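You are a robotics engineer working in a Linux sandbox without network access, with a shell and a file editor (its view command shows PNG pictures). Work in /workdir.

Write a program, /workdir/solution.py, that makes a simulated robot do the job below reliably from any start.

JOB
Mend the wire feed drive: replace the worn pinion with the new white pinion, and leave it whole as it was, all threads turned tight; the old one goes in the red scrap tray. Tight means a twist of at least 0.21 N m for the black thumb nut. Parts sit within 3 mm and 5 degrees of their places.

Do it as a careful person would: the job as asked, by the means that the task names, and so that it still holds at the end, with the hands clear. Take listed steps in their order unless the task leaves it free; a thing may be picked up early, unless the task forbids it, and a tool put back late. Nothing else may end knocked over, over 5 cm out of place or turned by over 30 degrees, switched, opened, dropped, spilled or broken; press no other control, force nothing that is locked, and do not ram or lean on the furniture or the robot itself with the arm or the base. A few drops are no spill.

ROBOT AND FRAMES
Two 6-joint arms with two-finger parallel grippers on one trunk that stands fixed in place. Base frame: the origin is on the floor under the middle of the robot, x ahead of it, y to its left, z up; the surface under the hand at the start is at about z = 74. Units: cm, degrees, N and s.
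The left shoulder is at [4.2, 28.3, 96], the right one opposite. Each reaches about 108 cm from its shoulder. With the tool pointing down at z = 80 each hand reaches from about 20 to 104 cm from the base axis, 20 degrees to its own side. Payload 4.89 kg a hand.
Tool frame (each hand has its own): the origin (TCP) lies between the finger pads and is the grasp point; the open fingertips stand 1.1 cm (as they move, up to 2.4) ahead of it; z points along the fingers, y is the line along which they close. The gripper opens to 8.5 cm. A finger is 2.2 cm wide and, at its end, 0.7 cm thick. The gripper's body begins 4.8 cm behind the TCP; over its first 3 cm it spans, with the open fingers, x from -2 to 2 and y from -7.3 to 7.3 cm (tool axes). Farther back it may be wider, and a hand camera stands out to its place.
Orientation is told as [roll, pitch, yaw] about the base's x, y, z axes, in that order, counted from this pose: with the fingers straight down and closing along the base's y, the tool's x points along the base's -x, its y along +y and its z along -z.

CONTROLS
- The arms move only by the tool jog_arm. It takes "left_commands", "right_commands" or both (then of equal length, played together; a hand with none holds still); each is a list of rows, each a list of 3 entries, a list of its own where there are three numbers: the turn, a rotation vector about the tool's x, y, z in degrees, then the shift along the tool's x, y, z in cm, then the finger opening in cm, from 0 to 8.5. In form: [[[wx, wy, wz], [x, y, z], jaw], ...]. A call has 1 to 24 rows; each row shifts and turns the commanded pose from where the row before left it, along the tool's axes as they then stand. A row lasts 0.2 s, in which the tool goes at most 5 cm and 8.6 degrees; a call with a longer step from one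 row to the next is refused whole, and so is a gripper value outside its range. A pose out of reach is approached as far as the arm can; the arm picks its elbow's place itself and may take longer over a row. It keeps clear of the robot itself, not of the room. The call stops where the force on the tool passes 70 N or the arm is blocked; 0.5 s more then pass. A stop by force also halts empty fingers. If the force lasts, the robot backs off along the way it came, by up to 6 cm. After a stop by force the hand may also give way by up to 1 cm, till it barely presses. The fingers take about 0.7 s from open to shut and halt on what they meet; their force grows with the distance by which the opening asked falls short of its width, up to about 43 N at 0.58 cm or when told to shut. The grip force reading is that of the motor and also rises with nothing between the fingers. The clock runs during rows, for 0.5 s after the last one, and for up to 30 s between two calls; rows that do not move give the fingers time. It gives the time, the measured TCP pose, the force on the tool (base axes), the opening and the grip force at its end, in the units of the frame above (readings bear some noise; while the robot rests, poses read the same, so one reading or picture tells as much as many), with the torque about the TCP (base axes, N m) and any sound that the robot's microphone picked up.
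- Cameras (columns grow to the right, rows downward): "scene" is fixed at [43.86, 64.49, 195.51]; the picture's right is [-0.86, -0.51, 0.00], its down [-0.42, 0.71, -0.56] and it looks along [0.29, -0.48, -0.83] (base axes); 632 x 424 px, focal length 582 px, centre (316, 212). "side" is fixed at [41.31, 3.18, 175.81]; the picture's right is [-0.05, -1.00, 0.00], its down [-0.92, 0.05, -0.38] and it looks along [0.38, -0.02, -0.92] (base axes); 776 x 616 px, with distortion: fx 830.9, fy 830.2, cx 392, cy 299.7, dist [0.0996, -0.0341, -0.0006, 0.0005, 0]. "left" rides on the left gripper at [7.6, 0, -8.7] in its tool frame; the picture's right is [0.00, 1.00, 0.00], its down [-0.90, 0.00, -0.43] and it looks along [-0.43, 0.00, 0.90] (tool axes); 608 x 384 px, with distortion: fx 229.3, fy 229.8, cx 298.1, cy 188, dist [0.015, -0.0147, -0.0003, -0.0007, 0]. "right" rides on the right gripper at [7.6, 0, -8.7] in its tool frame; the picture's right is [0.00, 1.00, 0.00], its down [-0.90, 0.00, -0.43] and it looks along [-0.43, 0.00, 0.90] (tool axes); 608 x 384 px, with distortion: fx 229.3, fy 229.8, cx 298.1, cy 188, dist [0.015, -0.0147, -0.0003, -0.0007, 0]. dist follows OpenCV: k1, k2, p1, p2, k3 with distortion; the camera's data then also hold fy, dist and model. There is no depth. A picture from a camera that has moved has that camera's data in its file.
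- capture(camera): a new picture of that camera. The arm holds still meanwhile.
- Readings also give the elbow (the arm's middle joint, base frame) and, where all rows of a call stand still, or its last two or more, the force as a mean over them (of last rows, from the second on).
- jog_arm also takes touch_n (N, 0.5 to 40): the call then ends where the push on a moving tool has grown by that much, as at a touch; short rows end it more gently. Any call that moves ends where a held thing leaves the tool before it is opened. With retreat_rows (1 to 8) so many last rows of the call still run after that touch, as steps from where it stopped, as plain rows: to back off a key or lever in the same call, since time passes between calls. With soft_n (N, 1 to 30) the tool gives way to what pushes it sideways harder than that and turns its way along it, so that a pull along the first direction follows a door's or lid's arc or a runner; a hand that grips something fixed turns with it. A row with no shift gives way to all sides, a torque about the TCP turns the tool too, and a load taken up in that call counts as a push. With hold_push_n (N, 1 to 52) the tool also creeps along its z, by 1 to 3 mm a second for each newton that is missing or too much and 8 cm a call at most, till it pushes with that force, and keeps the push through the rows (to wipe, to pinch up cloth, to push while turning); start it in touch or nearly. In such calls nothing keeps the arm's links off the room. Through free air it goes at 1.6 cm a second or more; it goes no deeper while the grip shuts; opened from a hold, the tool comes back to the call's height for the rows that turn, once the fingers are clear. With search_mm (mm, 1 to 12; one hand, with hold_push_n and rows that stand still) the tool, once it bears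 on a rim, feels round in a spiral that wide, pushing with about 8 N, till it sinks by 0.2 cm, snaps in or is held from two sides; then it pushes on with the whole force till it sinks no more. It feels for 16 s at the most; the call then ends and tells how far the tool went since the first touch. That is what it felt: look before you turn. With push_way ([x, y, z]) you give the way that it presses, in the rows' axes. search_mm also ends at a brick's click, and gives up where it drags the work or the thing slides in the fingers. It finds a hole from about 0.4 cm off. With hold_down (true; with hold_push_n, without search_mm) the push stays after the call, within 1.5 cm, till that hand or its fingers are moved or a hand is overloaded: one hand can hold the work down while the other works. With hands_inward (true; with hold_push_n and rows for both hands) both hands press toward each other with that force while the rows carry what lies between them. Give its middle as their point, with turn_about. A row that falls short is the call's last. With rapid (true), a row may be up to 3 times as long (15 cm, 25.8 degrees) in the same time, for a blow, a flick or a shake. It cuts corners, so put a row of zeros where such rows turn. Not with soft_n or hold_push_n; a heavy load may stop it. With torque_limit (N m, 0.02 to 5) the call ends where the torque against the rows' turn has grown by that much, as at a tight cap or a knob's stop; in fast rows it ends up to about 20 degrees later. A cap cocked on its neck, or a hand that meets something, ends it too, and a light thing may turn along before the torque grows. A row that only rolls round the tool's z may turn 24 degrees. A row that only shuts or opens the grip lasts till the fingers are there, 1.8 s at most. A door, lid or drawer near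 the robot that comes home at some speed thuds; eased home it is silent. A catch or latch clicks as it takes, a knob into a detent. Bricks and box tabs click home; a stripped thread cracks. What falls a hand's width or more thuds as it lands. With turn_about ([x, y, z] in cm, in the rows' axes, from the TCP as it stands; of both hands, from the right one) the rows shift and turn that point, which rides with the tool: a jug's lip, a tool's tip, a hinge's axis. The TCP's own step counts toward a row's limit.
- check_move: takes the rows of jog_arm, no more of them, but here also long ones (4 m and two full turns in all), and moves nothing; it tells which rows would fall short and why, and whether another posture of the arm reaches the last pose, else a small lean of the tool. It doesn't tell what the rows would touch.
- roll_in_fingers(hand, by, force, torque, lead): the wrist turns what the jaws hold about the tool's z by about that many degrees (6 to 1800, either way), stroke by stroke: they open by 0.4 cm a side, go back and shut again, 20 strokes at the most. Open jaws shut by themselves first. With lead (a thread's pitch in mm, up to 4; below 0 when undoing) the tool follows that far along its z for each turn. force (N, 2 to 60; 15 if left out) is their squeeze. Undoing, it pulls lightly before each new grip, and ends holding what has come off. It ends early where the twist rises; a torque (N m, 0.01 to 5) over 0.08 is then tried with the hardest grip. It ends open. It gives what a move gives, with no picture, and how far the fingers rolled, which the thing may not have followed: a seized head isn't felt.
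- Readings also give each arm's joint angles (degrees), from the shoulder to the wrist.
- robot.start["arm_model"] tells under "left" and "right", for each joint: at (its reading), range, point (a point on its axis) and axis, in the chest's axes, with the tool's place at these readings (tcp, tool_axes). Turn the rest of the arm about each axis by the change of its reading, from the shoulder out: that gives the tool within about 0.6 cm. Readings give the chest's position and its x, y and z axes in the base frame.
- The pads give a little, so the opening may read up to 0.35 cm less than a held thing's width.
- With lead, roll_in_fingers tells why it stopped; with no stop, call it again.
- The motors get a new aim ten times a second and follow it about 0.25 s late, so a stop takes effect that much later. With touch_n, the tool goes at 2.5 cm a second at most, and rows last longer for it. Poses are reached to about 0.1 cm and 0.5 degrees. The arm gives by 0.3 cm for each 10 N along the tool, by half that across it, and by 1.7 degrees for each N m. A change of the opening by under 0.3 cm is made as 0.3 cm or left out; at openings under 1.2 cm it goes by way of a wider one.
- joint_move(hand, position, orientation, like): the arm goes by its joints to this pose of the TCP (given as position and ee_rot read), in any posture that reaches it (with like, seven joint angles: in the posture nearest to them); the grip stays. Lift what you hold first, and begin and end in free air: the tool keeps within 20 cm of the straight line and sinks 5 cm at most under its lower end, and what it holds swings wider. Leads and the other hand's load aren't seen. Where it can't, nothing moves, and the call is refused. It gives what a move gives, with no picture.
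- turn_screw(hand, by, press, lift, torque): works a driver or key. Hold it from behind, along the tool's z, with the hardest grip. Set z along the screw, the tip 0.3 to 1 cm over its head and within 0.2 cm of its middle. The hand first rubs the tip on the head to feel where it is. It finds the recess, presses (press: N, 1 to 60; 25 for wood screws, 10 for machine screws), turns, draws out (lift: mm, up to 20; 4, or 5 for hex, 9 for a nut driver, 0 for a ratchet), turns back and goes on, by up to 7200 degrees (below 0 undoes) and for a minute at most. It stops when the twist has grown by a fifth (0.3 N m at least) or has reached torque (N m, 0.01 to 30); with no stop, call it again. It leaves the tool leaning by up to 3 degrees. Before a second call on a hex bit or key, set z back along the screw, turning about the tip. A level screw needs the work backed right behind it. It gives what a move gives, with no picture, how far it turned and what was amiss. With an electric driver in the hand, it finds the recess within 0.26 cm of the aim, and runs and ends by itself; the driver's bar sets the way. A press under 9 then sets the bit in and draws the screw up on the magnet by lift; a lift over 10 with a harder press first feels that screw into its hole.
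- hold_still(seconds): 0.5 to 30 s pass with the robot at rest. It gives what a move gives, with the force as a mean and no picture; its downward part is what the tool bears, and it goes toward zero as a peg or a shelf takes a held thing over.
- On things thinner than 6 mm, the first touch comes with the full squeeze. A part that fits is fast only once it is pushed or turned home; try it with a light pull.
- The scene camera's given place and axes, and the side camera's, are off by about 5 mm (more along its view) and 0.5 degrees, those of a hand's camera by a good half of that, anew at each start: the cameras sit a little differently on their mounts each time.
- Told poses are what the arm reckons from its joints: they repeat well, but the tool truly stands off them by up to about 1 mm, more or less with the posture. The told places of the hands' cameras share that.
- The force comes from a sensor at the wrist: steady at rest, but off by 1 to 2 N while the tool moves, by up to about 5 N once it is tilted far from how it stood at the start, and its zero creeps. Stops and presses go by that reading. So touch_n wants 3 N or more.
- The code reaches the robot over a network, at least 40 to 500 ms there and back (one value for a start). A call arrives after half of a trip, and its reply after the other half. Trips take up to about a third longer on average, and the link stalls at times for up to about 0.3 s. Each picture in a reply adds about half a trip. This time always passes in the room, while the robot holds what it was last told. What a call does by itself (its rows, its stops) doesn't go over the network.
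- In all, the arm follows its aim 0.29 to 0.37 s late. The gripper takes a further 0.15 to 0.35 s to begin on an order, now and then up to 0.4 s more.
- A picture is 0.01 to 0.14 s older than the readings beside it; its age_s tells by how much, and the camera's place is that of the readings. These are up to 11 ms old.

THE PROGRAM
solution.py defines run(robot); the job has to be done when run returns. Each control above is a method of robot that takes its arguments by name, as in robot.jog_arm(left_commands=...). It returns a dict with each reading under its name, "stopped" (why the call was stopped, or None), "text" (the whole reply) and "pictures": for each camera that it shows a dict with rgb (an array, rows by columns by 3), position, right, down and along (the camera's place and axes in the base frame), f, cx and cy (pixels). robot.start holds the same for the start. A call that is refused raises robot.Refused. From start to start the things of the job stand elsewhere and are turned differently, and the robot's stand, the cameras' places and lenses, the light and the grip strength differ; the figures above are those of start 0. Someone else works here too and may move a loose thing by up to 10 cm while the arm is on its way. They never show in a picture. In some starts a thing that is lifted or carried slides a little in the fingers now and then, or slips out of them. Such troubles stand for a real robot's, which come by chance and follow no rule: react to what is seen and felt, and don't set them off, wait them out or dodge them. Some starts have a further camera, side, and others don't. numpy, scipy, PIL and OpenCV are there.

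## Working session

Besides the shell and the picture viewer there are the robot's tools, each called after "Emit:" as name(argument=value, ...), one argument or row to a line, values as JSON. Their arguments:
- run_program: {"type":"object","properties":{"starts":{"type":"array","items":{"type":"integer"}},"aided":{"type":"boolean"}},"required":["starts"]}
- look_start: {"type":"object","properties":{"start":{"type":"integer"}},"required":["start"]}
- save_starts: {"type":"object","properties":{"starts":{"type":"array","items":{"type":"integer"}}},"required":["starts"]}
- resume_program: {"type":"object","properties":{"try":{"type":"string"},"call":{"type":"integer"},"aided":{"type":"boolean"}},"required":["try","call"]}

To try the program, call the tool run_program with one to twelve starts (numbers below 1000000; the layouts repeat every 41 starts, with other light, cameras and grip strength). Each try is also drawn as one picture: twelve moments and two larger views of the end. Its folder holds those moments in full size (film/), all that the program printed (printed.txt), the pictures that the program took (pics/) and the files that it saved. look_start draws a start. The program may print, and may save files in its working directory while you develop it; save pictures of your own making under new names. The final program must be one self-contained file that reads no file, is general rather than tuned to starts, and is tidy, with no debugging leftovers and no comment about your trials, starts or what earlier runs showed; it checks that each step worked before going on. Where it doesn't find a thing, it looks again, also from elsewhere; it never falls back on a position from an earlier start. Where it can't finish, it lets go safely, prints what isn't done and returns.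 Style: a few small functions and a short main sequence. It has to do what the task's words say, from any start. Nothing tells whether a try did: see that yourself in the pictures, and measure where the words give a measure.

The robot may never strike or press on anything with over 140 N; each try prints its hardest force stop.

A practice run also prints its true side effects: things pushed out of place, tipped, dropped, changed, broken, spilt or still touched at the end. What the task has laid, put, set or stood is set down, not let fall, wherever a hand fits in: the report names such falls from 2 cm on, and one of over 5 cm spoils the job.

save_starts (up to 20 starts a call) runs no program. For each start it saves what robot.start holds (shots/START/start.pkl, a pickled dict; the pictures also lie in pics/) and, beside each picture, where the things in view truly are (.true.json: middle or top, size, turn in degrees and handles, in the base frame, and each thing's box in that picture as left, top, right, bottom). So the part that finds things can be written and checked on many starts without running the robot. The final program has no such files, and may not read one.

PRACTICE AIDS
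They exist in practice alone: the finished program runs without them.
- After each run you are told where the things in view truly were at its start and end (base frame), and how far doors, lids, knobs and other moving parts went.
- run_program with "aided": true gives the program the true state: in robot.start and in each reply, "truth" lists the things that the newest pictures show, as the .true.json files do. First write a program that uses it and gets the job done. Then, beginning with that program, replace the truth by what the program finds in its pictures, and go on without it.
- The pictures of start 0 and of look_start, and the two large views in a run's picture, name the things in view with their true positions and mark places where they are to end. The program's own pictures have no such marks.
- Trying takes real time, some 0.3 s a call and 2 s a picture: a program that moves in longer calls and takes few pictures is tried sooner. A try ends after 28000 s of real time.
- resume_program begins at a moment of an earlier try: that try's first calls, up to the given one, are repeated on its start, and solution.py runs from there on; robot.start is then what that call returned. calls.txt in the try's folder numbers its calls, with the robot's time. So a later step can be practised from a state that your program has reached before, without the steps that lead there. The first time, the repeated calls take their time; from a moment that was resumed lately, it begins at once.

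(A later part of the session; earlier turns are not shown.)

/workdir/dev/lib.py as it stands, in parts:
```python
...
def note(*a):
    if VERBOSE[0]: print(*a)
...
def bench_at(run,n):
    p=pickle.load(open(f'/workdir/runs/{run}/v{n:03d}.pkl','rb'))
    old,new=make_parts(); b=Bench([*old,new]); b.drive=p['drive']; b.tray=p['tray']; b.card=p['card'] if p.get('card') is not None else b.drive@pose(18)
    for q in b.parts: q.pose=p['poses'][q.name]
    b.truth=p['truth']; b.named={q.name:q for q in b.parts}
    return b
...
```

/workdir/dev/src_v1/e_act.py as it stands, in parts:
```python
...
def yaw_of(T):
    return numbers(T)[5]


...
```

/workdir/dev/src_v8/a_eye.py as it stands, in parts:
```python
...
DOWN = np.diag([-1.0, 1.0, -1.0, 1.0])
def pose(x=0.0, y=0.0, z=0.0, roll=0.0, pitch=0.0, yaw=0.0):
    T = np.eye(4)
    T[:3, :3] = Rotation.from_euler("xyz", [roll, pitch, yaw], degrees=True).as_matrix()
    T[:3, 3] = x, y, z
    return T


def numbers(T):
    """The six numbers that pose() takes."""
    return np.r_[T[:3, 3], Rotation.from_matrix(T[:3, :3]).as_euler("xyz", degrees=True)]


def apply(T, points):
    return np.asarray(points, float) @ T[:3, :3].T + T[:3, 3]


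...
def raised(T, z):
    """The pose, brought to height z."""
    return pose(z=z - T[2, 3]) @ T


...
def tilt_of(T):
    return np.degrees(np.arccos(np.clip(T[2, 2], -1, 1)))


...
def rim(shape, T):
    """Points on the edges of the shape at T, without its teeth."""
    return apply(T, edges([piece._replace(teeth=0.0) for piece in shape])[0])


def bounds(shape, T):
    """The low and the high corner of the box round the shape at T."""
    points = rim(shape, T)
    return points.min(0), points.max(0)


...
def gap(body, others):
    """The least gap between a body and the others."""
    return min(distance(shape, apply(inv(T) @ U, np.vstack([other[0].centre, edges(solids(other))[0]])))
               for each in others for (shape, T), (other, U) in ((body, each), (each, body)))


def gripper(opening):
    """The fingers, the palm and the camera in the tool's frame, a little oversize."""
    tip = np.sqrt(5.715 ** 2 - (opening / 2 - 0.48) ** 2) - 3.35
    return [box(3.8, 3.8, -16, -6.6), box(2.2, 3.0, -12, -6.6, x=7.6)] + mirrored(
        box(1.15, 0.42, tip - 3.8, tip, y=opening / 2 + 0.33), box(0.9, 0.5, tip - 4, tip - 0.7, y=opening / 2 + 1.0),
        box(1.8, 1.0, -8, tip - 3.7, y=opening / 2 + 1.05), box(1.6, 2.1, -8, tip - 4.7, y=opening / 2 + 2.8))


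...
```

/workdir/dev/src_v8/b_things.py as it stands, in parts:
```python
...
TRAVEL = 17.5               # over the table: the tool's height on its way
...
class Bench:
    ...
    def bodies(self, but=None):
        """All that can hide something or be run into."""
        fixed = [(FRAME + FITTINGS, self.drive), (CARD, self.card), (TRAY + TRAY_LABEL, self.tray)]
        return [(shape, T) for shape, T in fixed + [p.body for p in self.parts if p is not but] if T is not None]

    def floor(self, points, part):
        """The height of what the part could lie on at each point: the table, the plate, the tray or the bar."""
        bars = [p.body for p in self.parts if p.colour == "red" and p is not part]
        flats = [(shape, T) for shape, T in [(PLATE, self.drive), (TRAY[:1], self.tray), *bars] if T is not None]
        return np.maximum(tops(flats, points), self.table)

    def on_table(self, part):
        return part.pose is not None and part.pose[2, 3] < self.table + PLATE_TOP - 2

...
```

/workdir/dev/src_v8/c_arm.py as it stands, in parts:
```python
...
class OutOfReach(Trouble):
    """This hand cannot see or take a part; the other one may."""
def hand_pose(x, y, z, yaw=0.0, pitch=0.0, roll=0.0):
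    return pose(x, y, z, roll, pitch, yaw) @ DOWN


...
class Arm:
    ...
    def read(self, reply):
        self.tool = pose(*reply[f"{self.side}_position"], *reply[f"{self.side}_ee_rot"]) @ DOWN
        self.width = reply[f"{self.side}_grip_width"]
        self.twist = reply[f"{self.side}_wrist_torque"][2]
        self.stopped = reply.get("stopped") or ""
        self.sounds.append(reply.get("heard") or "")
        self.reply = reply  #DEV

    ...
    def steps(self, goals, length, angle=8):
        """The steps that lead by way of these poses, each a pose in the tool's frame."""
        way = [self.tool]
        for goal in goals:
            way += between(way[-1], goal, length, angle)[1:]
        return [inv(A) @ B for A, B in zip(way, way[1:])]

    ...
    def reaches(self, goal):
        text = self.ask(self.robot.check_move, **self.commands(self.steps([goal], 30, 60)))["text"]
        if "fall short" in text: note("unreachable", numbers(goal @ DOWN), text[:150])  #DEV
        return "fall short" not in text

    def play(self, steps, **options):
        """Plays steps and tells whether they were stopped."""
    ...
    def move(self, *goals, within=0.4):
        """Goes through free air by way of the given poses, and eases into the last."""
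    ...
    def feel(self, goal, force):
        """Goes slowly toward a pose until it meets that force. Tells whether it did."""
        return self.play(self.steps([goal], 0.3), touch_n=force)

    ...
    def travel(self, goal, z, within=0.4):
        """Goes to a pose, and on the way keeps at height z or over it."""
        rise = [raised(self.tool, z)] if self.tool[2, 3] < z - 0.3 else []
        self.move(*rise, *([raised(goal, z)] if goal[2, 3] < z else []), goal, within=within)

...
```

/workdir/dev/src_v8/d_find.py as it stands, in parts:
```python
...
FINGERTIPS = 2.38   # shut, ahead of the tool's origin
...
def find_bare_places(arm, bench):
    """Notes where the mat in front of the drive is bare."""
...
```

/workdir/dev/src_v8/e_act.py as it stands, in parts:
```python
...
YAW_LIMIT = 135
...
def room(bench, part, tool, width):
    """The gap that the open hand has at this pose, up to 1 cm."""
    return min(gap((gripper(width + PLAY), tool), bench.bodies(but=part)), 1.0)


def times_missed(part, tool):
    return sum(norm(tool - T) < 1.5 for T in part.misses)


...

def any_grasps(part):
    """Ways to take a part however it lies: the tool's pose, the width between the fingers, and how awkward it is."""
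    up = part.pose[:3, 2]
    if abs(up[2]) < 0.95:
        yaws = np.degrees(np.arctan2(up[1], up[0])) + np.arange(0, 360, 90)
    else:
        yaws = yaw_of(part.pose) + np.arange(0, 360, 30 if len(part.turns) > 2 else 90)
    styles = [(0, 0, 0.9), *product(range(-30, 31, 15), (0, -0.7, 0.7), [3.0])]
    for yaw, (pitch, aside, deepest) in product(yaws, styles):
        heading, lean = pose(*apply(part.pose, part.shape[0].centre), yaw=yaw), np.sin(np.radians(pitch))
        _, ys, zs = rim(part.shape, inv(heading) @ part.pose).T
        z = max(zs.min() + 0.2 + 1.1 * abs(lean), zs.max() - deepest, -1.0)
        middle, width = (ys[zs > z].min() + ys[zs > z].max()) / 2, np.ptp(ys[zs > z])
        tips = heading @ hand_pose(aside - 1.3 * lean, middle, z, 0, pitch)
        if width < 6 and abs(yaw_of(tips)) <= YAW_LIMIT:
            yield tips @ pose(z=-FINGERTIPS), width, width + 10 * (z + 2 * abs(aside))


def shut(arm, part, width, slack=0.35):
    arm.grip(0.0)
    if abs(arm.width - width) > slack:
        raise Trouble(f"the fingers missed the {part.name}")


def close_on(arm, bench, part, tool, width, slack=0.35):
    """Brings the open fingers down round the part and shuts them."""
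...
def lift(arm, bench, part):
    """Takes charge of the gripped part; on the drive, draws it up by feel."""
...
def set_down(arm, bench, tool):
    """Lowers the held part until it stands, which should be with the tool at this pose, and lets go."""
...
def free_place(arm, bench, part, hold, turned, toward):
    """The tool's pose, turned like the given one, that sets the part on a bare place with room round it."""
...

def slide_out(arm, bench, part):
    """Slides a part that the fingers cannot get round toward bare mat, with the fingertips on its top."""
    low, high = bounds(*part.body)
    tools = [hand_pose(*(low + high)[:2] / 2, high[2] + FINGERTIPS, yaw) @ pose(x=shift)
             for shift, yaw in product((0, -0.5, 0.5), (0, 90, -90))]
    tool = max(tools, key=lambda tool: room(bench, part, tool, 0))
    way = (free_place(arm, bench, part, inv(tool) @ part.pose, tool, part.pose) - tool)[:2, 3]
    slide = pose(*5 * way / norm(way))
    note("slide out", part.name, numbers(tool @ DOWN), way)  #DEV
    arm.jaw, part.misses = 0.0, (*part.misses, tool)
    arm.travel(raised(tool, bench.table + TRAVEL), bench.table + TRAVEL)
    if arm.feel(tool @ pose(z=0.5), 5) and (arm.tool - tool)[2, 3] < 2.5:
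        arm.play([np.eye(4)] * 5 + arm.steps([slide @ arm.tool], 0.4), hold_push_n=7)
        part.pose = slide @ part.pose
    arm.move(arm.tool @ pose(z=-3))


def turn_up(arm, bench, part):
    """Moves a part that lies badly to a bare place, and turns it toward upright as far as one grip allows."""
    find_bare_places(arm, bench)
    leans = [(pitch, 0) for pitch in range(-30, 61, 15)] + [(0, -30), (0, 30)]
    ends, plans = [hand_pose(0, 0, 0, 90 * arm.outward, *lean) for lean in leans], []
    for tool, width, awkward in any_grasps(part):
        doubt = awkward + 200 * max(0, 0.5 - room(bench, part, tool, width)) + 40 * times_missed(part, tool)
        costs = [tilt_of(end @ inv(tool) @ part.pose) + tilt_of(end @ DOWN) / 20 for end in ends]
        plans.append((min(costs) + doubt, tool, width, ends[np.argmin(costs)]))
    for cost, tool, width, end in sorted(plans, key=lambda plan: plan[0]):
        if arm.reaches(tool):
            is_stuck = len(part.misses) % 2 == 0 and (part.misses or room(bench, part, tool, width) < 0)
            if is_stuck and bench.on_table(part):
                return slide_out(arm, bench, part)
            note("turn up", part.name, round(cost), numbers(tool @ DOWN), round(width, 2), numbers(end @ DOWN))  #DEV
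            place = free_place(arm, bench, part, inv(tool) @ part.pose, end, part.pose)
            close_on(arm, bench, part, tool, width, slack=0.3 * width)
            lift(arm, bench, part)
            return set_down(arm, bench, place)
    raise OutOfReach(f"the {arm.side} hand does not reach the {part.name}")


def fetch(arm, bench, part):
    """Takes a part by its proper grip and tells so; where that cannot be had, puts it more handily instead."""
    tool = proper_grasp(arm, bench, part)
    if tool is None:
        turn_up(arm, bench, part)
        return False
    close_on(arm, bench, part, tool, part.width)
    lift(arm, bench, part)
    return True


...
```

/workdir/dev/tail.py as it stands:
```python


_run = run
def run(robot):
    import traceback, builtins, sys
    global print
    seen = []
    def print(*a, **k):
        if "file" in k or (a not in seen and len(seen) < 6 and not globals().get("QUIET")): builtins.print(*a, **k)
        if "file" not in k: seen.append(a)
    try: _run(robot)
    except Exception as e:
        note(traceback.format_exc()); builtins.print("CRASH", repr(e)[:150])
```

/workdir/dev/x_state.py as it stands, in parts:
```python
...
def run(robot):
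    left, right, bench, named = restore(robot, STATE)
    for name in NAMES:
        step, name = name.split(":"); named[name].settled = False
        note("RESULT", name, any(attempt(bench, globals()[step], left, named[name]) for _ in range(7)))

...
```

View /workdir/runs/035_start254/film.png

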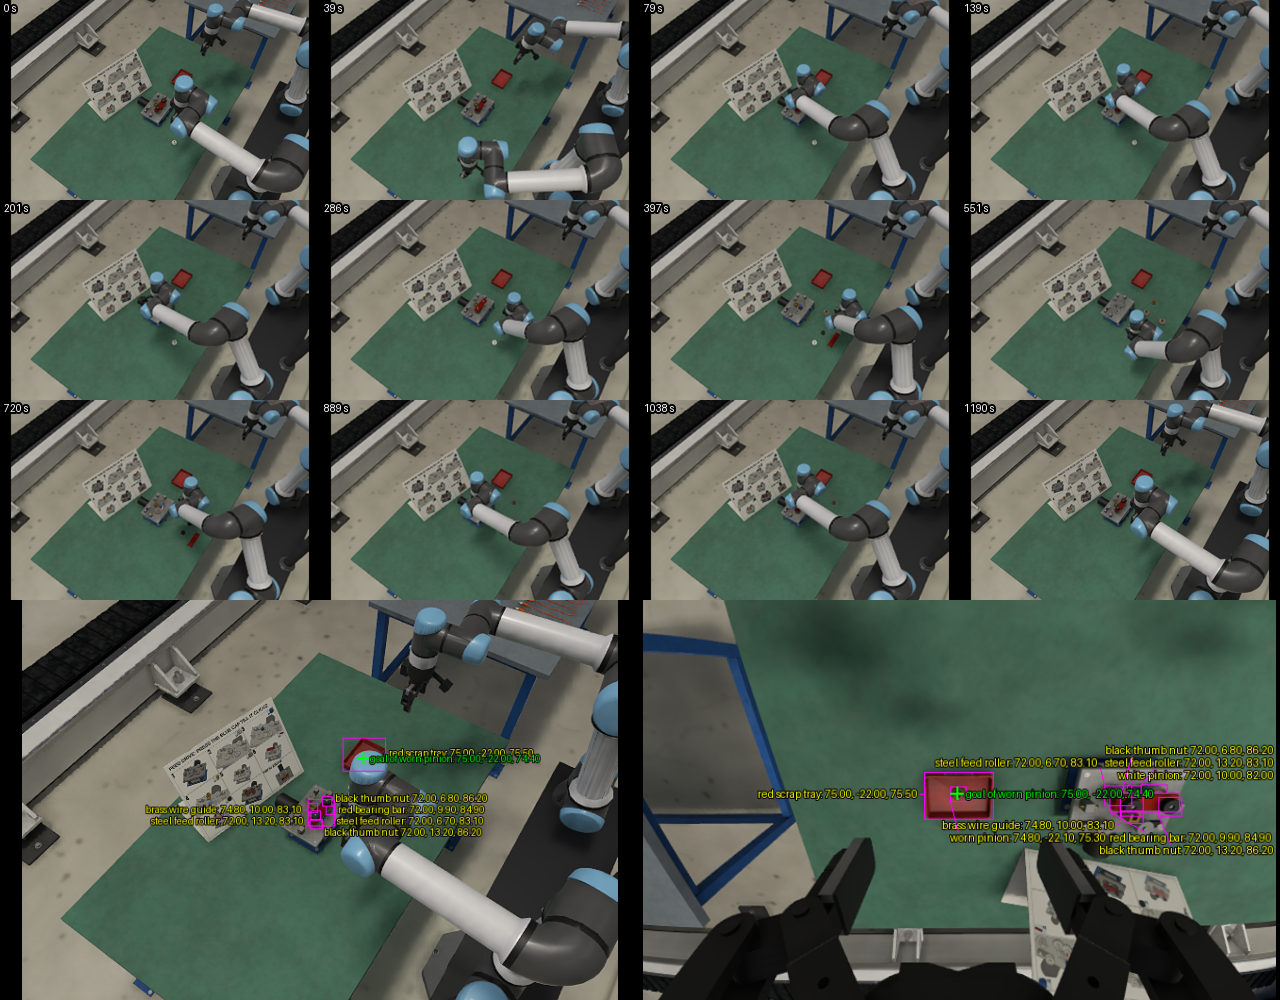

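```bash
cd /workdir && pkill -f t27.py; python - <<'E'
s=open('src/e_act.py').read()
a=s.index("def any_grasps"); b=s.index("def shut")
s=s[:a]+'''def any_grasps(part):
    """Ways to take a part however it lies: the tool's pose, the width between the fingers, and how awkward it is."""
    up = part.pose[:3, 2]
    is_lying = abs(up[2]) < 0.95
    along = np.degrees(np.arctan2(up[1], up[0])) if is_lying else yaw_of(part.pose)
    styles = [(0, 0.9), *product(range(-30, 31, 15), [3.0])]
    for turn in range(0, 360, 30):
        heading = pose(*apply(part.pose, part.shape[0].centre), yaw=along + turn)
        _, ys, zs = rim(part.shape, inv(heading) @ part.pose).T
        is_skew = turn % 90 > 0 and (is_lying or len(part.turns) < 3)
        for (pitch, deepest), x, y in product(styles, (0, -0.7, 0.7), (0, -0.35, 0.35)):
            lean = np.sin(np.radians(pitch))
            z = max(zs.min() + 0.2 + 1.1 * abs(lean), zs.max() - deepest, -1.0)
            middle, width = (ys[zs > z].min() + ys[zs > z].max()) / 2, np.ptp(ys[zs > z])
            tips = heading @ hand_pose(x - 1.3 * lean, middle + y, z, 0, pitch)
            if width < 6 and abs(yaw_of(tips)) <= YAW_LIMIT:
                yield tips @ pose(z=-FINGERTIPS), width, width + 10 * z + 20 * abs(x) + 150 * abs(y) + 80 * is_skew


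'''+s[b:]
assert s.count("slack=0.3 * width")==1
s=s.replace("slack=0.3 * width","slack=0.45 * width")
open('src/e_act.py','w').write(s)
E
cd dev && python - <<'E'
from lib import *
import time
b=bench_at('034_start246',41); p=b.named['wire guide']; t0=time.time()
R=[(200*max(0,.5-room(b,p,t,w))+a,room(b,p,t,w),w,a,numbers(inv(b.drive)@t@DOWN)) for t,w,a in any_grasps(p)]
print(len(R),time.time()-t0)
for r in sorted(R,key=lambda r:r[0])[:8]: print(np.round(r[:4],2),r[4].round(2))
E
python mkres.py 034_start246 41 'take_off:wire guide' && cd .. && ./build.sh dev dev/x_state.py
```

```text
486 18.15122079849243
[167.5   -0.32   1.8    4.45] [ 2.7   2.29 10.88  0.    0.   -9.17]
[169.31  -0.25   1.8   18.45] [ 2.01  2.4  10.88  0.    0.   -9.17]
[180.41  -0.36   1.8    9.  ] [ 2.29  2.35  9.86  0.   15.   -9.17]
[187.7   -0.48   1.8   -7.85] [ 2.7   2.29  9.65  0.    0.   -9.17]
[189.86  -0.35   3.46  20.11] [ 3.17  1.5  10.88  0.    0.   80.83]
[189.86  -0.35   3.46  20.11] [  3.17   1.5   10.88   0.     0.   -99.17]
[192.23  -0.49   1.8   -5.  ] [ 2.98  2.24  9.86  0.   15.   -9.17]
[192.71  -0.41   3.46  10.66] [  3.13   1.23   9.86   0.    15.   -99.17]
call 223
1295 solution.py
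```

```bash
cd /workdir && python - <<'E'
s=open('src/e_act.py').read()
a=s.index("def slide_out"); b=s.index("def fetch")
s=s[:a]+'''def way_out(bench, part, tool, grasp, width):
    """The level shift, free for the part and for the fingers on it, after which a grasp has the most room."""
    def merit(way):
        path, others = [pose(*k * way, 0.3) for k in (0.25, 0.5, 0.75, 1)], bench.bodies(but=part)
        tightest = min(gap((shape, T @ at), others) for T in path for shape, at in (part.body, (gripper(0), tool)))
        falls = np.ptp(bench.floor(np.array([tool[:3, 3], tool[:3, 3] + [*way, 0]]), part)) > 2
        return (2 * min(tightest, 0.1) + room(bench, part, pose(*way) @ grasp, width)
                - 3 * falls - times_missed(part, pose(*way) @ tool))

    ways = [r * np.array([np.cos(a), np.sin(a)]) for r in (5, 3, 1.5) for a in np.radians(range(0, 360, 20))]
    return pose(*max(ways, key=merit))


def slide_out(arm, bench, part, grasp, width):
    """Slides a part that the fingers cannot get round to a freer place, with the fingertips on its top."""
    low, high = bounds(*part.body)
    tools = [hand_pose(*(low + high)[:2] / 2, high[2] + FINGERTIPS, yaw) @ pose(x=shift)
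             for shift, yaw in product((0, -0.5, 0.5), (0, 90, -90))]
    tool = max(tools, key=lambda tool: room(bench, part, tool, 0))
    slide = way_out(bench, part, tool, grasp, width)
    note("slide out", part.name, numbers(tool @ DOWN), slide[:2, 3])  #DEV
    arm.jaw, part.misses = 0.0, (*part.misses, slide @ tool)
    arm.travel(raised(tool, bench.table + TRAVEL), bench.table + TRAVEL)
    if arm.feel(tool @ pose(z=0.5), 5) and (arm.tool - tool)[2, 3] < 2.5:
        arm.play([np.eye(4)] * 5 + arm.steps([slide @ arm.tool], 0.4), hold_push_n=7, soft_n=15)
        part.pose = slide @ part.pose
    arm.move(arm.tool @ pose(z=-3))


def turn_up(arm, bench, part):
    """Moves a part that lies badly to a bare place, and turns it toward upright as far as one grip allows."""
    find_bare_places(arm, bench)
    leans = [(pitch, 0) for pitch in range(-30, 61, 15)] + [(0, -30), (0, 30)]
    ends, plans = [hand_pose(0, 0, 0, 90 * arm.outward, *lean) for lean in leans], []
    for tool, width, awkward in any_grasps(part):
        doubt = awkward + 200 * max(0, 0.5 - room(bench, part, tool, width)) + 40 * times_missed(part, tool)
        costs = [tilt_of(end @ inv(tool) @ part.pose) + tilt_of(end @ DOWN) / 20 for end in ends]
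        plans.append((min(costs) + doubt, tool, width, ends[np.argmin(costs)]))
    for cost, tool, width, end in sorted(plans, key=lambda plan: plan[0]):
        if arm.reaches(tool):
            is_hemmed_in = bench.on_table(part) and room(bench, part, tool, width) < 0
            if len(part.misses) % 2 == 0 and (part.misses or is_hemmed_in):
                return slide_out(arm, bench, part, tool, width)
            note("turn up", part.name, round(cost), numbers(tool @ DOWN), round(width, 2), numbers(end @ DOWN))  #DEV
            place = free_place(arm, bench, part, inv(tool) @ part.pose, end, part.pose)
            close_on(arm, bench, part, tool, width, slack=0.45 * width)
            lift(arm, bench, part)
            return set_down(arm, bench, place)
    raise OutOfReach(f"the {arm.side} hand does not reach the {part.name}")


'''+s[b:]
open('src/e_act.py','w').write(s)
E
cd dev && cat > t28.py <<'E'
from lib import *
import time
for run,n,name in [('034_start246',41,'wire guide'),('028_start227',60,'bearing bar'),('033_start236',66,'bearing bar'),('033_start233',53,'wire guide'),('033_start240',53,'cap')]:
    b=bench_at(run,n); p=b.named[name]; t0=time.time()
    R=sorted([(200*max(0,.5-room(b,p,t,w))+a,w,a,t) for t,w,a in any_grasps(p)],key=lambda r:r[0])
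    _,w,a,g=R[0]; t1=time.time()
    low, high = bounds(*p.body)
    tools = [hand_pose(*(low + high)[:2] / 2, high[2] + FINGERTIPS, yaw) @ pose(x=shift) for shift, yaw in product((0, -0.5, 0.5), (0, 90, -90))]
    tool = max(tools, key=lambda tool: room(b, p, tool, 0))
    s=way_out(b,p,tool,g,w)
    print(run,name,numbers(inv(b.drive)@p.pose).round(1),'room %.2f awk %.0f'%(room(b,p,g,w),a),'slide',s[:2,3].round(1),'room after %.2f'%room(b,p,s@g,w),'t %.1f %.1f'%(t1-t0,time.time()-t1))
E
python t28.py; cd ..; sed -i 's/range(7)/range(12)/' dev/x_resume.py dev/x_state.py; ./build.sh dev dev/x_state.py
```

```text
034_start246 wire guide [  2.7   2.3   9.4 180.    0.  170.8] room -0.32 awk 4 slide [0.3 1.5] room after -0.01 t 8.7 6.7
028_start227 bearing bar [ -7.5  -1.1   0.    0.    0.  -20.7] room -1.92 awk 0 slide [-5.  0.] room after 0.91 t 2.2 6.9
033_start236 bearing bar [-6.6  1.  -0.   0.   0.  -2.8] room -2.11 awk 0 slide [-5.  0.] room after 0.05 t 2.0 6.1
033_start233 wire guide [   1.4    2.3    9.6 -176.4   32.  -177.6] room 0.14 awk 30 slide [2.5 4.3] room after 0.93 t 9.3 6.8
033_start240 cap [ -11.9   -1.3    0.9 -120.3   90.     0. ] room 0.45 awk 11 slide [ 1.5 -2.6] room after 0.67 t 9.8 6.9
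1307 solution.py<sys>:0: UserWarning: Gimbal lock detected. Setting third angle to zero since it is not possible to uniquely determine all angles.
```

Emit:
resume_program(
  try="034_start246",
  call=223,
  aided=true,
)

```text
start 246: the program ran to its end; ended at 873 s after 130 calls; force stops 0; side effects: none; picture: runs/036_start246/film.png
truly, at the start (base frame, cm): white pinion middle [77.7, 23.9, 74.9], turned 141.0 degrees; brass wire guide middle [79.8, 10.0, 83.1], turned -90.0 degrees; red bearing bar middle [77.0, 10.0, 84.9], turned -90.0 degrees; steel feed roller middle [77.0, 13.2, 83.1], turned -90.0 degrees; steel feed roller middle [77.0, 6.8, 83.1], turned -90.0 degrees; black thumb nut middle [77.0, 13.2, 86.2], turned -90.0 degrees; black thumb nut middle [77.0, 6.8, 86.2], turned -90.0 degrees; worn pinion middle [77.0, 10.0, 82.0], turned -90.0 degrees; scrap top [80.0, -22.0, 74.4], turned -90.0 degrees
truly, at the end (base frame, cm): white pinion middle [77.7, 23.9, 74.9], turned 141.0 degrees; brass wire guide middle [63.5, 23.3, 74.9], turned 36.0 degrees; red bearing bar middle [52.4, 13.7, 74.5], turned -90.0 degrees; steel feed roller middle [63.0, 8.0, 75.2], turned -90.0 degrees; steel feed roller middle [69.2, 15.6, 75.2], turned 109.0 degrees; blue pinion cap middle [77.0, 10.0, 83.6], turned -90.0 degrees; black thumb nut middle [70.4, 5.8, 74.8], turned -54.0 degrees; black thumb nut middle [57.0, 14.0, 74.8], turned 147.0 degrees; worn pinion middle [77.0, 10.0, 82.0], turned -90.0 degrees; scrap top [80.0, -22.0, 74.4], turned -90.0 degrees
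the fingers met something over the wire guide
the fingers met something over the wire guide
the fingers met something over the wire guide
the left hand did not find the wire guide
the fingers met something over the wire guide
```

```bash
cd /workdir; python dev/ev.py 036_start246 | cut -c1-150; grep "hold_push" runs/036_start246/log.txt | cut -c1-200
```

```text
0 == take_off ['wire guide']
547 v2 found wire guide (2.7,2.3,9.4) tilt 180 s101 f0.83 n35 c0.88 | true (3.4,2.2,8.1) 180
556 turn up wire guide 290 [78.98 12.36 84.91 0. 0. -9.32] 1.8 [ 0. 0. 0. -0. 60. 90.]
572 v4 TROUBLE the fingers met something over the wire guide [ 2.01 2.4 12.57 -0. 0.3 -9.19]
579 v6 found wire guide (2.7,2.3,9.4) tilt 180 s86 f0.84 n26 c0.84 | true (3.4,2.2,8.1) 180
588 turn up wire guide 302 [ 80.1 11.17 83.87 -0. -15. 80.86] 3.46 [ 0. 0. 0. -0. 60. 90.]
605 v8 TROUBLE the fingers met something over the wire guide [ 3.04 0.55 12.6 0.3 -15.3 80.81]
614 v10 found wire guide (2.6,2.3,9.4) tilt 180 s69 f0.82 n18 c0.81 | true (3.4,2.2,8.1) 180
622 slide out wire guide [80.2 12.15 85.81 0. 0. 90. ] [-2.3 1.93]
658 v14 found wire guide (2.6,2.4,9.4) tilt 180 s88 f0.83 n31 c0.83 | true (3.3,2.5,8.1) 180
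667 turn up wire guide 315 [ 80.25 12.81 83.91 0. -30. -99.77] 3.46 [ 0. 0. 0. -0. 60. 90.]
684 v16 TROUBLE the fingers met something over the wire guide [ 3.59 4.39 12.53 0. -29.8 -99.89]
719 v24 TROUBLE the left hand did not find the wire guide [ 7.88 0.05 25.46 -0.1 -0.1 0.11]
721 == hand_over ['wire guide']
736 v27 found wire guide (2.7,2.5,9.4) tilt 180 s70 f0.78 n24 c0.74 | true (3.3,2.5,8.1) 180
742 turn up wire guide 317 [ 79.86 12.47 83.92 -0. -30. -10.26] 1.8 [ 0. 0. 0. 0. 60. -90.]
759 v28 TROUBLE the fingers met something over the wire guide [ 2.34 2.67 10.82 0.1 -30.3 -10.29]
762 == take_off ['wire guide']
773 v30 found wire guide (2.7,2.4,9.4) tilt 180 s94 f0.79 n33 c0.86 | true (3.3,2.5,8.1) 180
782 slide out wire guide [80.21 12.27 85.8 0. 0. 90. ] [ 2.82 -1.03]
817 v34 found wire guide (3.2,2.3,9.4) tilt 180 s104 f0.83 n37 c0.90 | true (3.8,2.2,8.1) 180
827 turn up wire guide 254 [81.05 12.39 84.9 0. 0. 42.19] 3.89 [ 0. 0. 0. -0. 60. 90.]
872 v38 found wire guide (-14.2,14.4,0.9) tilt 90 s98 f0.75 n42 c0.87 | true (-13.5,13.3,0.9) 90
872 RESULT wire guide True
 649.6       . l [78.85 13.43 85.8  -1.6   0.8  90.4 ] w 0.0 F [31.5, -16.2, 5.1] T 0.27 {'hold_push_n': 7, 'soft_n': 15}  
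 810.1       . l [82.96 11.31 85.5   0.2  -0.4  89.7 ] w 0.0 F [-0.8, 0.4, 2.4] T 0.03 {'hold_push_n': 7, 'soft_n': 15}  
```

```bash
cd /workdir && sed -i 's/return (2 \* min(tightest, 0.1)/return (6 * min(tightest, 0.1)/; s/- 3 \* falls - times_missed/- 9 * falls - times_missed/' src/e_act.py && cd dev && sed -i "s/\[('034_start246',41,'wire guide'),/[('034_start246',41,'wire guide'),('036_start246',11,'wire guide'),/" t28.py && python t28.py 2>/dev/null; cd .. && ./build.sh dev dev/x_state.py
```

```text
034_start246 wire guide [  2.7   2.3   9.4 180.    0.  170.8] room -0.32 awk 4 slide [0.3 1.5] room after -0.01 t 9.0 6.5
036_start246 wire guide [   2.7    2.3    9.4 -180.     0.   171.1] room -0.31 awk 4 slide [0.3 1.5] room after 0.00 t 8.9 6.4
028_start227 bearing bar [ -7.5  -1.1   0.    0.    0.  -20.7] room -1.92 awk 0 slide [-5.  0.] room after 0.91 t 2.1 6.5
033_start236 bearing bar [-6.6  1.  -0.   0.   0.  -2.8] room -2.11 awk 0 slide [-5.  0.] room after 0.05 t 2.0 6.4
033_start233 wire guide [   1.4    2.3    9.6 -176.4   32.  -177.6] room 0.14 awk 30 slide [1.5 2.6] room after 0.77 t 9.7 7.1
033_start240 cap [ -11.9   -1.3    0.9 -120.3   90.     0. ] room 0.45 awk 11 slide [ 1.5 -2.6] room after 0.67 t 9.6 6.6
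1307 solution.py
```

Emit:
resume_program(
  try="034_start246",
  call=223,
  aided=true,
)

```text
start 246: the program ran to its end; ended at 727 s after 72 calls; force stops 0; side effects: none; picture: runs/037_start246/film.png
truly, at the start (base frame, cm): white pinion middle [77.7, 23.9, 74.9], turned 141.0 degrees; brass wire guide middle [79.8, 10.0, 83.1], turned -90.0 degrees; red bearing bar middle [77.0, 10.0, 84.9], turned -90.0 degrees; steel feed roller middle [77.0, 13.2, 83.1], turned -90.0 degrees; steel feed roller middle [77.0, 6.8, 83.1], turned -90.0 degrees; black thumb nut middle [77.0, 13.2, 86.2], turned -90.0 degrees; black thumb nut middle [77.0, 6.8, 86.2], turned -90.0 degrees; worn pinion middle [77.0, 10.0, 82.0], turned -90.0 degrees; scrap top [80.0, -22.0, 74.4], turned -90.0 degrees
truly, at the end (base frame, cm): white pinion middle [77.7, 23.9, 74.9], turned 141.0 degrees; brass wire guide middle [62.6, 19.9, 75.1], turned 0.0 degrees; red bearing bar middle [52.4, 13.7, 74.5], turned -90.0 degrees; steel feed roller middle [63.0, 8.0, 75.2], turned -90.0 degrees; steel feed roller middle [69.2, 15.6, 75.2], turned 109.0 degrees; blue pinion cap middle [77.0, 10.0, 83.6], turned -90.0 degrees; black thumb nut middle [70.4, 5.8, 74.8], turned -54.0 degrees; black thumb nut middle [57.0, 14.0, 74.8], turned 147.0 degrees; worn pinion middle [77.0, 10.0, 82.0], turned -90.0 degrees; scrap top [80.0, -22.0, 74.4], turned -90.0 degrees; red scrap tray middle [80.0, -22.0, 75.5], turned -90.0 degrees
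the fingers met something over the wire guide
the fingers met something over the wire guide
```

```bash
cd /workdir; python dev/ev.py 037_start246 | cut -c1-150; grep "hold_push" runs/037_start246/log.txt | cut -c1-200
```

```text
0 == take_off ['wire guide']
547 v2 found wire guide (2.7,2.3,9.4) tilt 180 s97 f0.80 n35 c0.88 | true (3.4,2.2,8.1) 180
556 turn up wire guide 289 [78.98 12.37 84.9 0. 0. -9.27] 1.8 [ 0. 0. 0. -0. 60. 90.]
574 v4 TROUBLE the fingers met something over the wire guide [ 2.07 2.56 12.41 0.1 0.1 -8.99]
582 v6 found wire guide (2.7,2.3,9.4) tilt 180 s84 f0.82 n27 c0.83 | true (3.4,2.2,8.1) 180
591 turn up wire guide 297 [ 80.07 11.17 83.87 0. -15. 80.68] 3.46 [ 0. 0. 0. -0. 60. 90.]
609 v8 TROUBLE the fingers met something over the wire guide [ 3. 0.45 12.61 0.2 -14.9 80.61]
618 v10 found wire guide (2.7,2.3,9.4) tilt 180 s69 f0.84 n17 c0.79 | true (3.4,2.2,8.1) 180
627 slide out wire guide [80.21 12.16 85.81 0. 0. 90. ] [0.26 1.48]
663 v14 found wire guide (2.7,3.0,9.4) tilt 180 s97 f0.80 n34 c0.83 | true (3.4,3.0,8.2) 180
673 turn up wire guide 251 [ 79.21 13.4 83.91 0. -30. -9.13] 1.8 [ 0. 0. 0. -0. 60. 90.]
726 v20 found wire guide (-14.4,9.2,2.3) tilt 180 s130 f0.79 n59 c0.88 | true (-14.4,9.9,1.1) 180
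726 RESULT wire guide True
 655.8       . l [80.42 13.46 85.69 -0.2   0.2  90.2 ] w 0.0 F [0.3, -4.7, 6.6] T 0.03 {'hold_push_n': 7, 'soft_n': 15}  
```

```bash
cd /workdir; ls; ls runs | tail -20; cat build.sh; wc -l src/*.py; diff -r src dev/src_v8 | head -200
```

```text
__pycache__
build.sh
dev
pics
runs
shots
solution.py
src
start0
v
033_start237
033_start238
033_start239
033_start240
034_start241
034_start242
034_start243
034_start244
034_start246
034_start247
034_start248
034_start249
035_start250
035_start251
035_start252
035_start253
035_start254
035_start255
036_start246
037_start246
#!/bin/sh
# build.sh dev|final
cd /workdir
if [ "$1" = final ]; then cat src/[0a-z]_*.py | grep -v '#DEV$' > solution.py
else cat src/0_*.py dev/hooks.py src/[a-z]_*.py $2 dev/tail.py > solution.py; fi
python -m py_compile solution.py && wc -l solution.py
   16 src/0_head.py
  326 src/a_eye.py
  121 src/b_things.py
  117 src/c_arm.py
  256 src/d_find.py
  292 src/e_act.py
  109 src/z_job.py
 1237 total
diff -r src/e_act.py dev/src_v8/e_act.py
38,42c38,44
<     is_lying = abs(up[2]) < 0.95
<     along = np.degrees(np.arctan2(up[1], up[0])) if is_lying else yaw_of(part.pose)
<     styles = [(0, 0.9), *product(range(-30, 31, 15), [3.0])]
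<     for turn in range(0, 360, 30):
<         heading = pose(*apply(part.pose, part.shape[0].centre), yaw=along + turn)
---
>     if abs(up[2]) < 0.95:
>         yaws = np.degrees(np.arctan2(up[1], up[0])) + np.arange(0, 360, 90)
>     else:
>         yaws = yaw_of(part.pose) + np.arange(0, 360, 30 if len(part.turns) > 2 else 90)
>     styles = [(0, 0, 0.9), *product(range(-30, 31, 15), (0, -0.7, 0.7), [3.0])]
>     for yaw, (pitch, aside, deepest) in product(yaws, styles):
>         heading, lean = pose(*apply(part.pose, part.shape[0].centre), yaw=yaw), np.sin(np.radians(pitch))
44,51c46,50
<         is_skew = turn % 90 > 0 and (is_lying or len(part.turns) < 3)
<         for (pitch, deepest), x, y in product(styles, (0, -0.7, 0.7), (0, -0.35, 0.35)):
<             lean = np.sin(np.radians(pitch))
<             z = max(zs.min() + 0.2 + 1.1 * abs(lean), zs.max() - deepest, -1.0)
<             middle, width = (ys[zs > z].min() + ys[zs > z].max()) / 2, np.ptp(ys[zs > z])
<             tips = heading @ hand_pose(x - 1.3 * lean, middle + y, z, 0, pitch)
<             if width < 6 and abs(yaw_of(tips)) <= YAW_LIMIT:
<                 yield tips @ pose(z=-FINGERTIPS), width, width + 10 * z + 20 * abs(x) + 150 * abs(y) + 80 * is_skew
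---
>         z = max(zs.min() + 0.2 + 1.1 * abs(lean), zs.max() - deepest, -1.0)
>         middle, width = (ys[zs > z].min() + ys[zs > z].max()) / 2, np.ptp(ys[zs > z])
>         tips = heading @ hand_pose(aside - 1.3 * lean, middle, z, 0, pitch)
>         if width < 6 and abs(yaw_of(tips)) <= YAW_LIMIT:
>             yield tips @ pose(z=-FINGERTIPS), width, width + 10 * (z + 2 * abs(aside))
138,152c137,138
< def way_out(bench, part, tool, grasp, width):
<     """The level shift, free for the part and for the fingers on it, after which a grasp has the most room."""
<     def merit(way):
<         path, others = [pose(*k * way, 0.3) for k in (0.25, 0.5, 0.75, 1)], bench.bodies(but=part)
<         tightest = min(gap((shape, T @ at), others) for T in path for shape, at in (part.body, (gripper(0), tool)))
<         falls = np.ptp(bench.floor(np.array([tool[:3, 3], tool[:3, 3] + [*way, 0]]), part)) > 2
<         return (6 * min(tightest, 0.1) + room(bench, part, pose(*way) @ grasp, width)
<                 - 9 * falls - times_missed(part, pose(*way) @ tool))
< 
<     ways = [r * np.array([np.cos(a), np.sin(a)]) for r in (5, 3, 1.5) for a in np.radians(range(0, 360, 20))]
<     return pose(*max(ways, key=merit))
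< 
< 
< def slide_out(arm, bench, part, grasp, width):
<     """Slides a part that the fingers cannot get round to a freer place, with the fingertips on its top."""
---
> def slide_out(arm, bench, part):
>     """Slides a part that the fingers cannot get round toward bare mat, with the fingertips on its top."""
157,159c143,146
<     slide = way_out(bench, part, tool, grasp, width)
<     note("slide out", part.name, numbers(tool @ DOWN), slide[:2, 3])  #DEV
<     arm.jaw, part.misses = 0.0, (*part.misses, slide @ tool)
---
>     way = (free_place(arm, bench, part, inv(tool) @ part.pose, tool, part.pose) - tool)[:2, 3]
>     slide = pose(*5 * way / norm(way))
>     note("slide out", part.name, numbers(tool @ DOWN), way)  #DEV
>     arm.jaw, part.misses = 0.0, (*part.misses, tool)
162c149
<         arm.play([np.eye(4)] * 5 + arm.steps([slide @ arm.tool], 0.4), hold_push_n=7, soft_n=15)
---
>         arm.play([np.eye(4)] * 5 + arm.steps([slide @ arm.tool], 0.4), hold_push_n=7)
178,180c165,167
<             is_hemmed_in = bench.on_table(part) and room(bench, part, tool, width) < 0
<             if len(part.misses) % 2 == 0 and (part.misses or is_hemmed_in):
<                 return slide_out(arm, bench, part, tool, width)
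---
>             is_stuck = len(part.misses) % 2 == 0 and (part.misses or room(bench, part, tool, width) < 0)
>             if is_stuck and bench.on_table(part):
>                 return slide_out(arm, bench, part)
183c170
<             close_on(arm, bench, part, tool, width, slack=0.45 * width)
---
>             close_on(arm, bench, part, tool, width, slack=0.3 * width)
```

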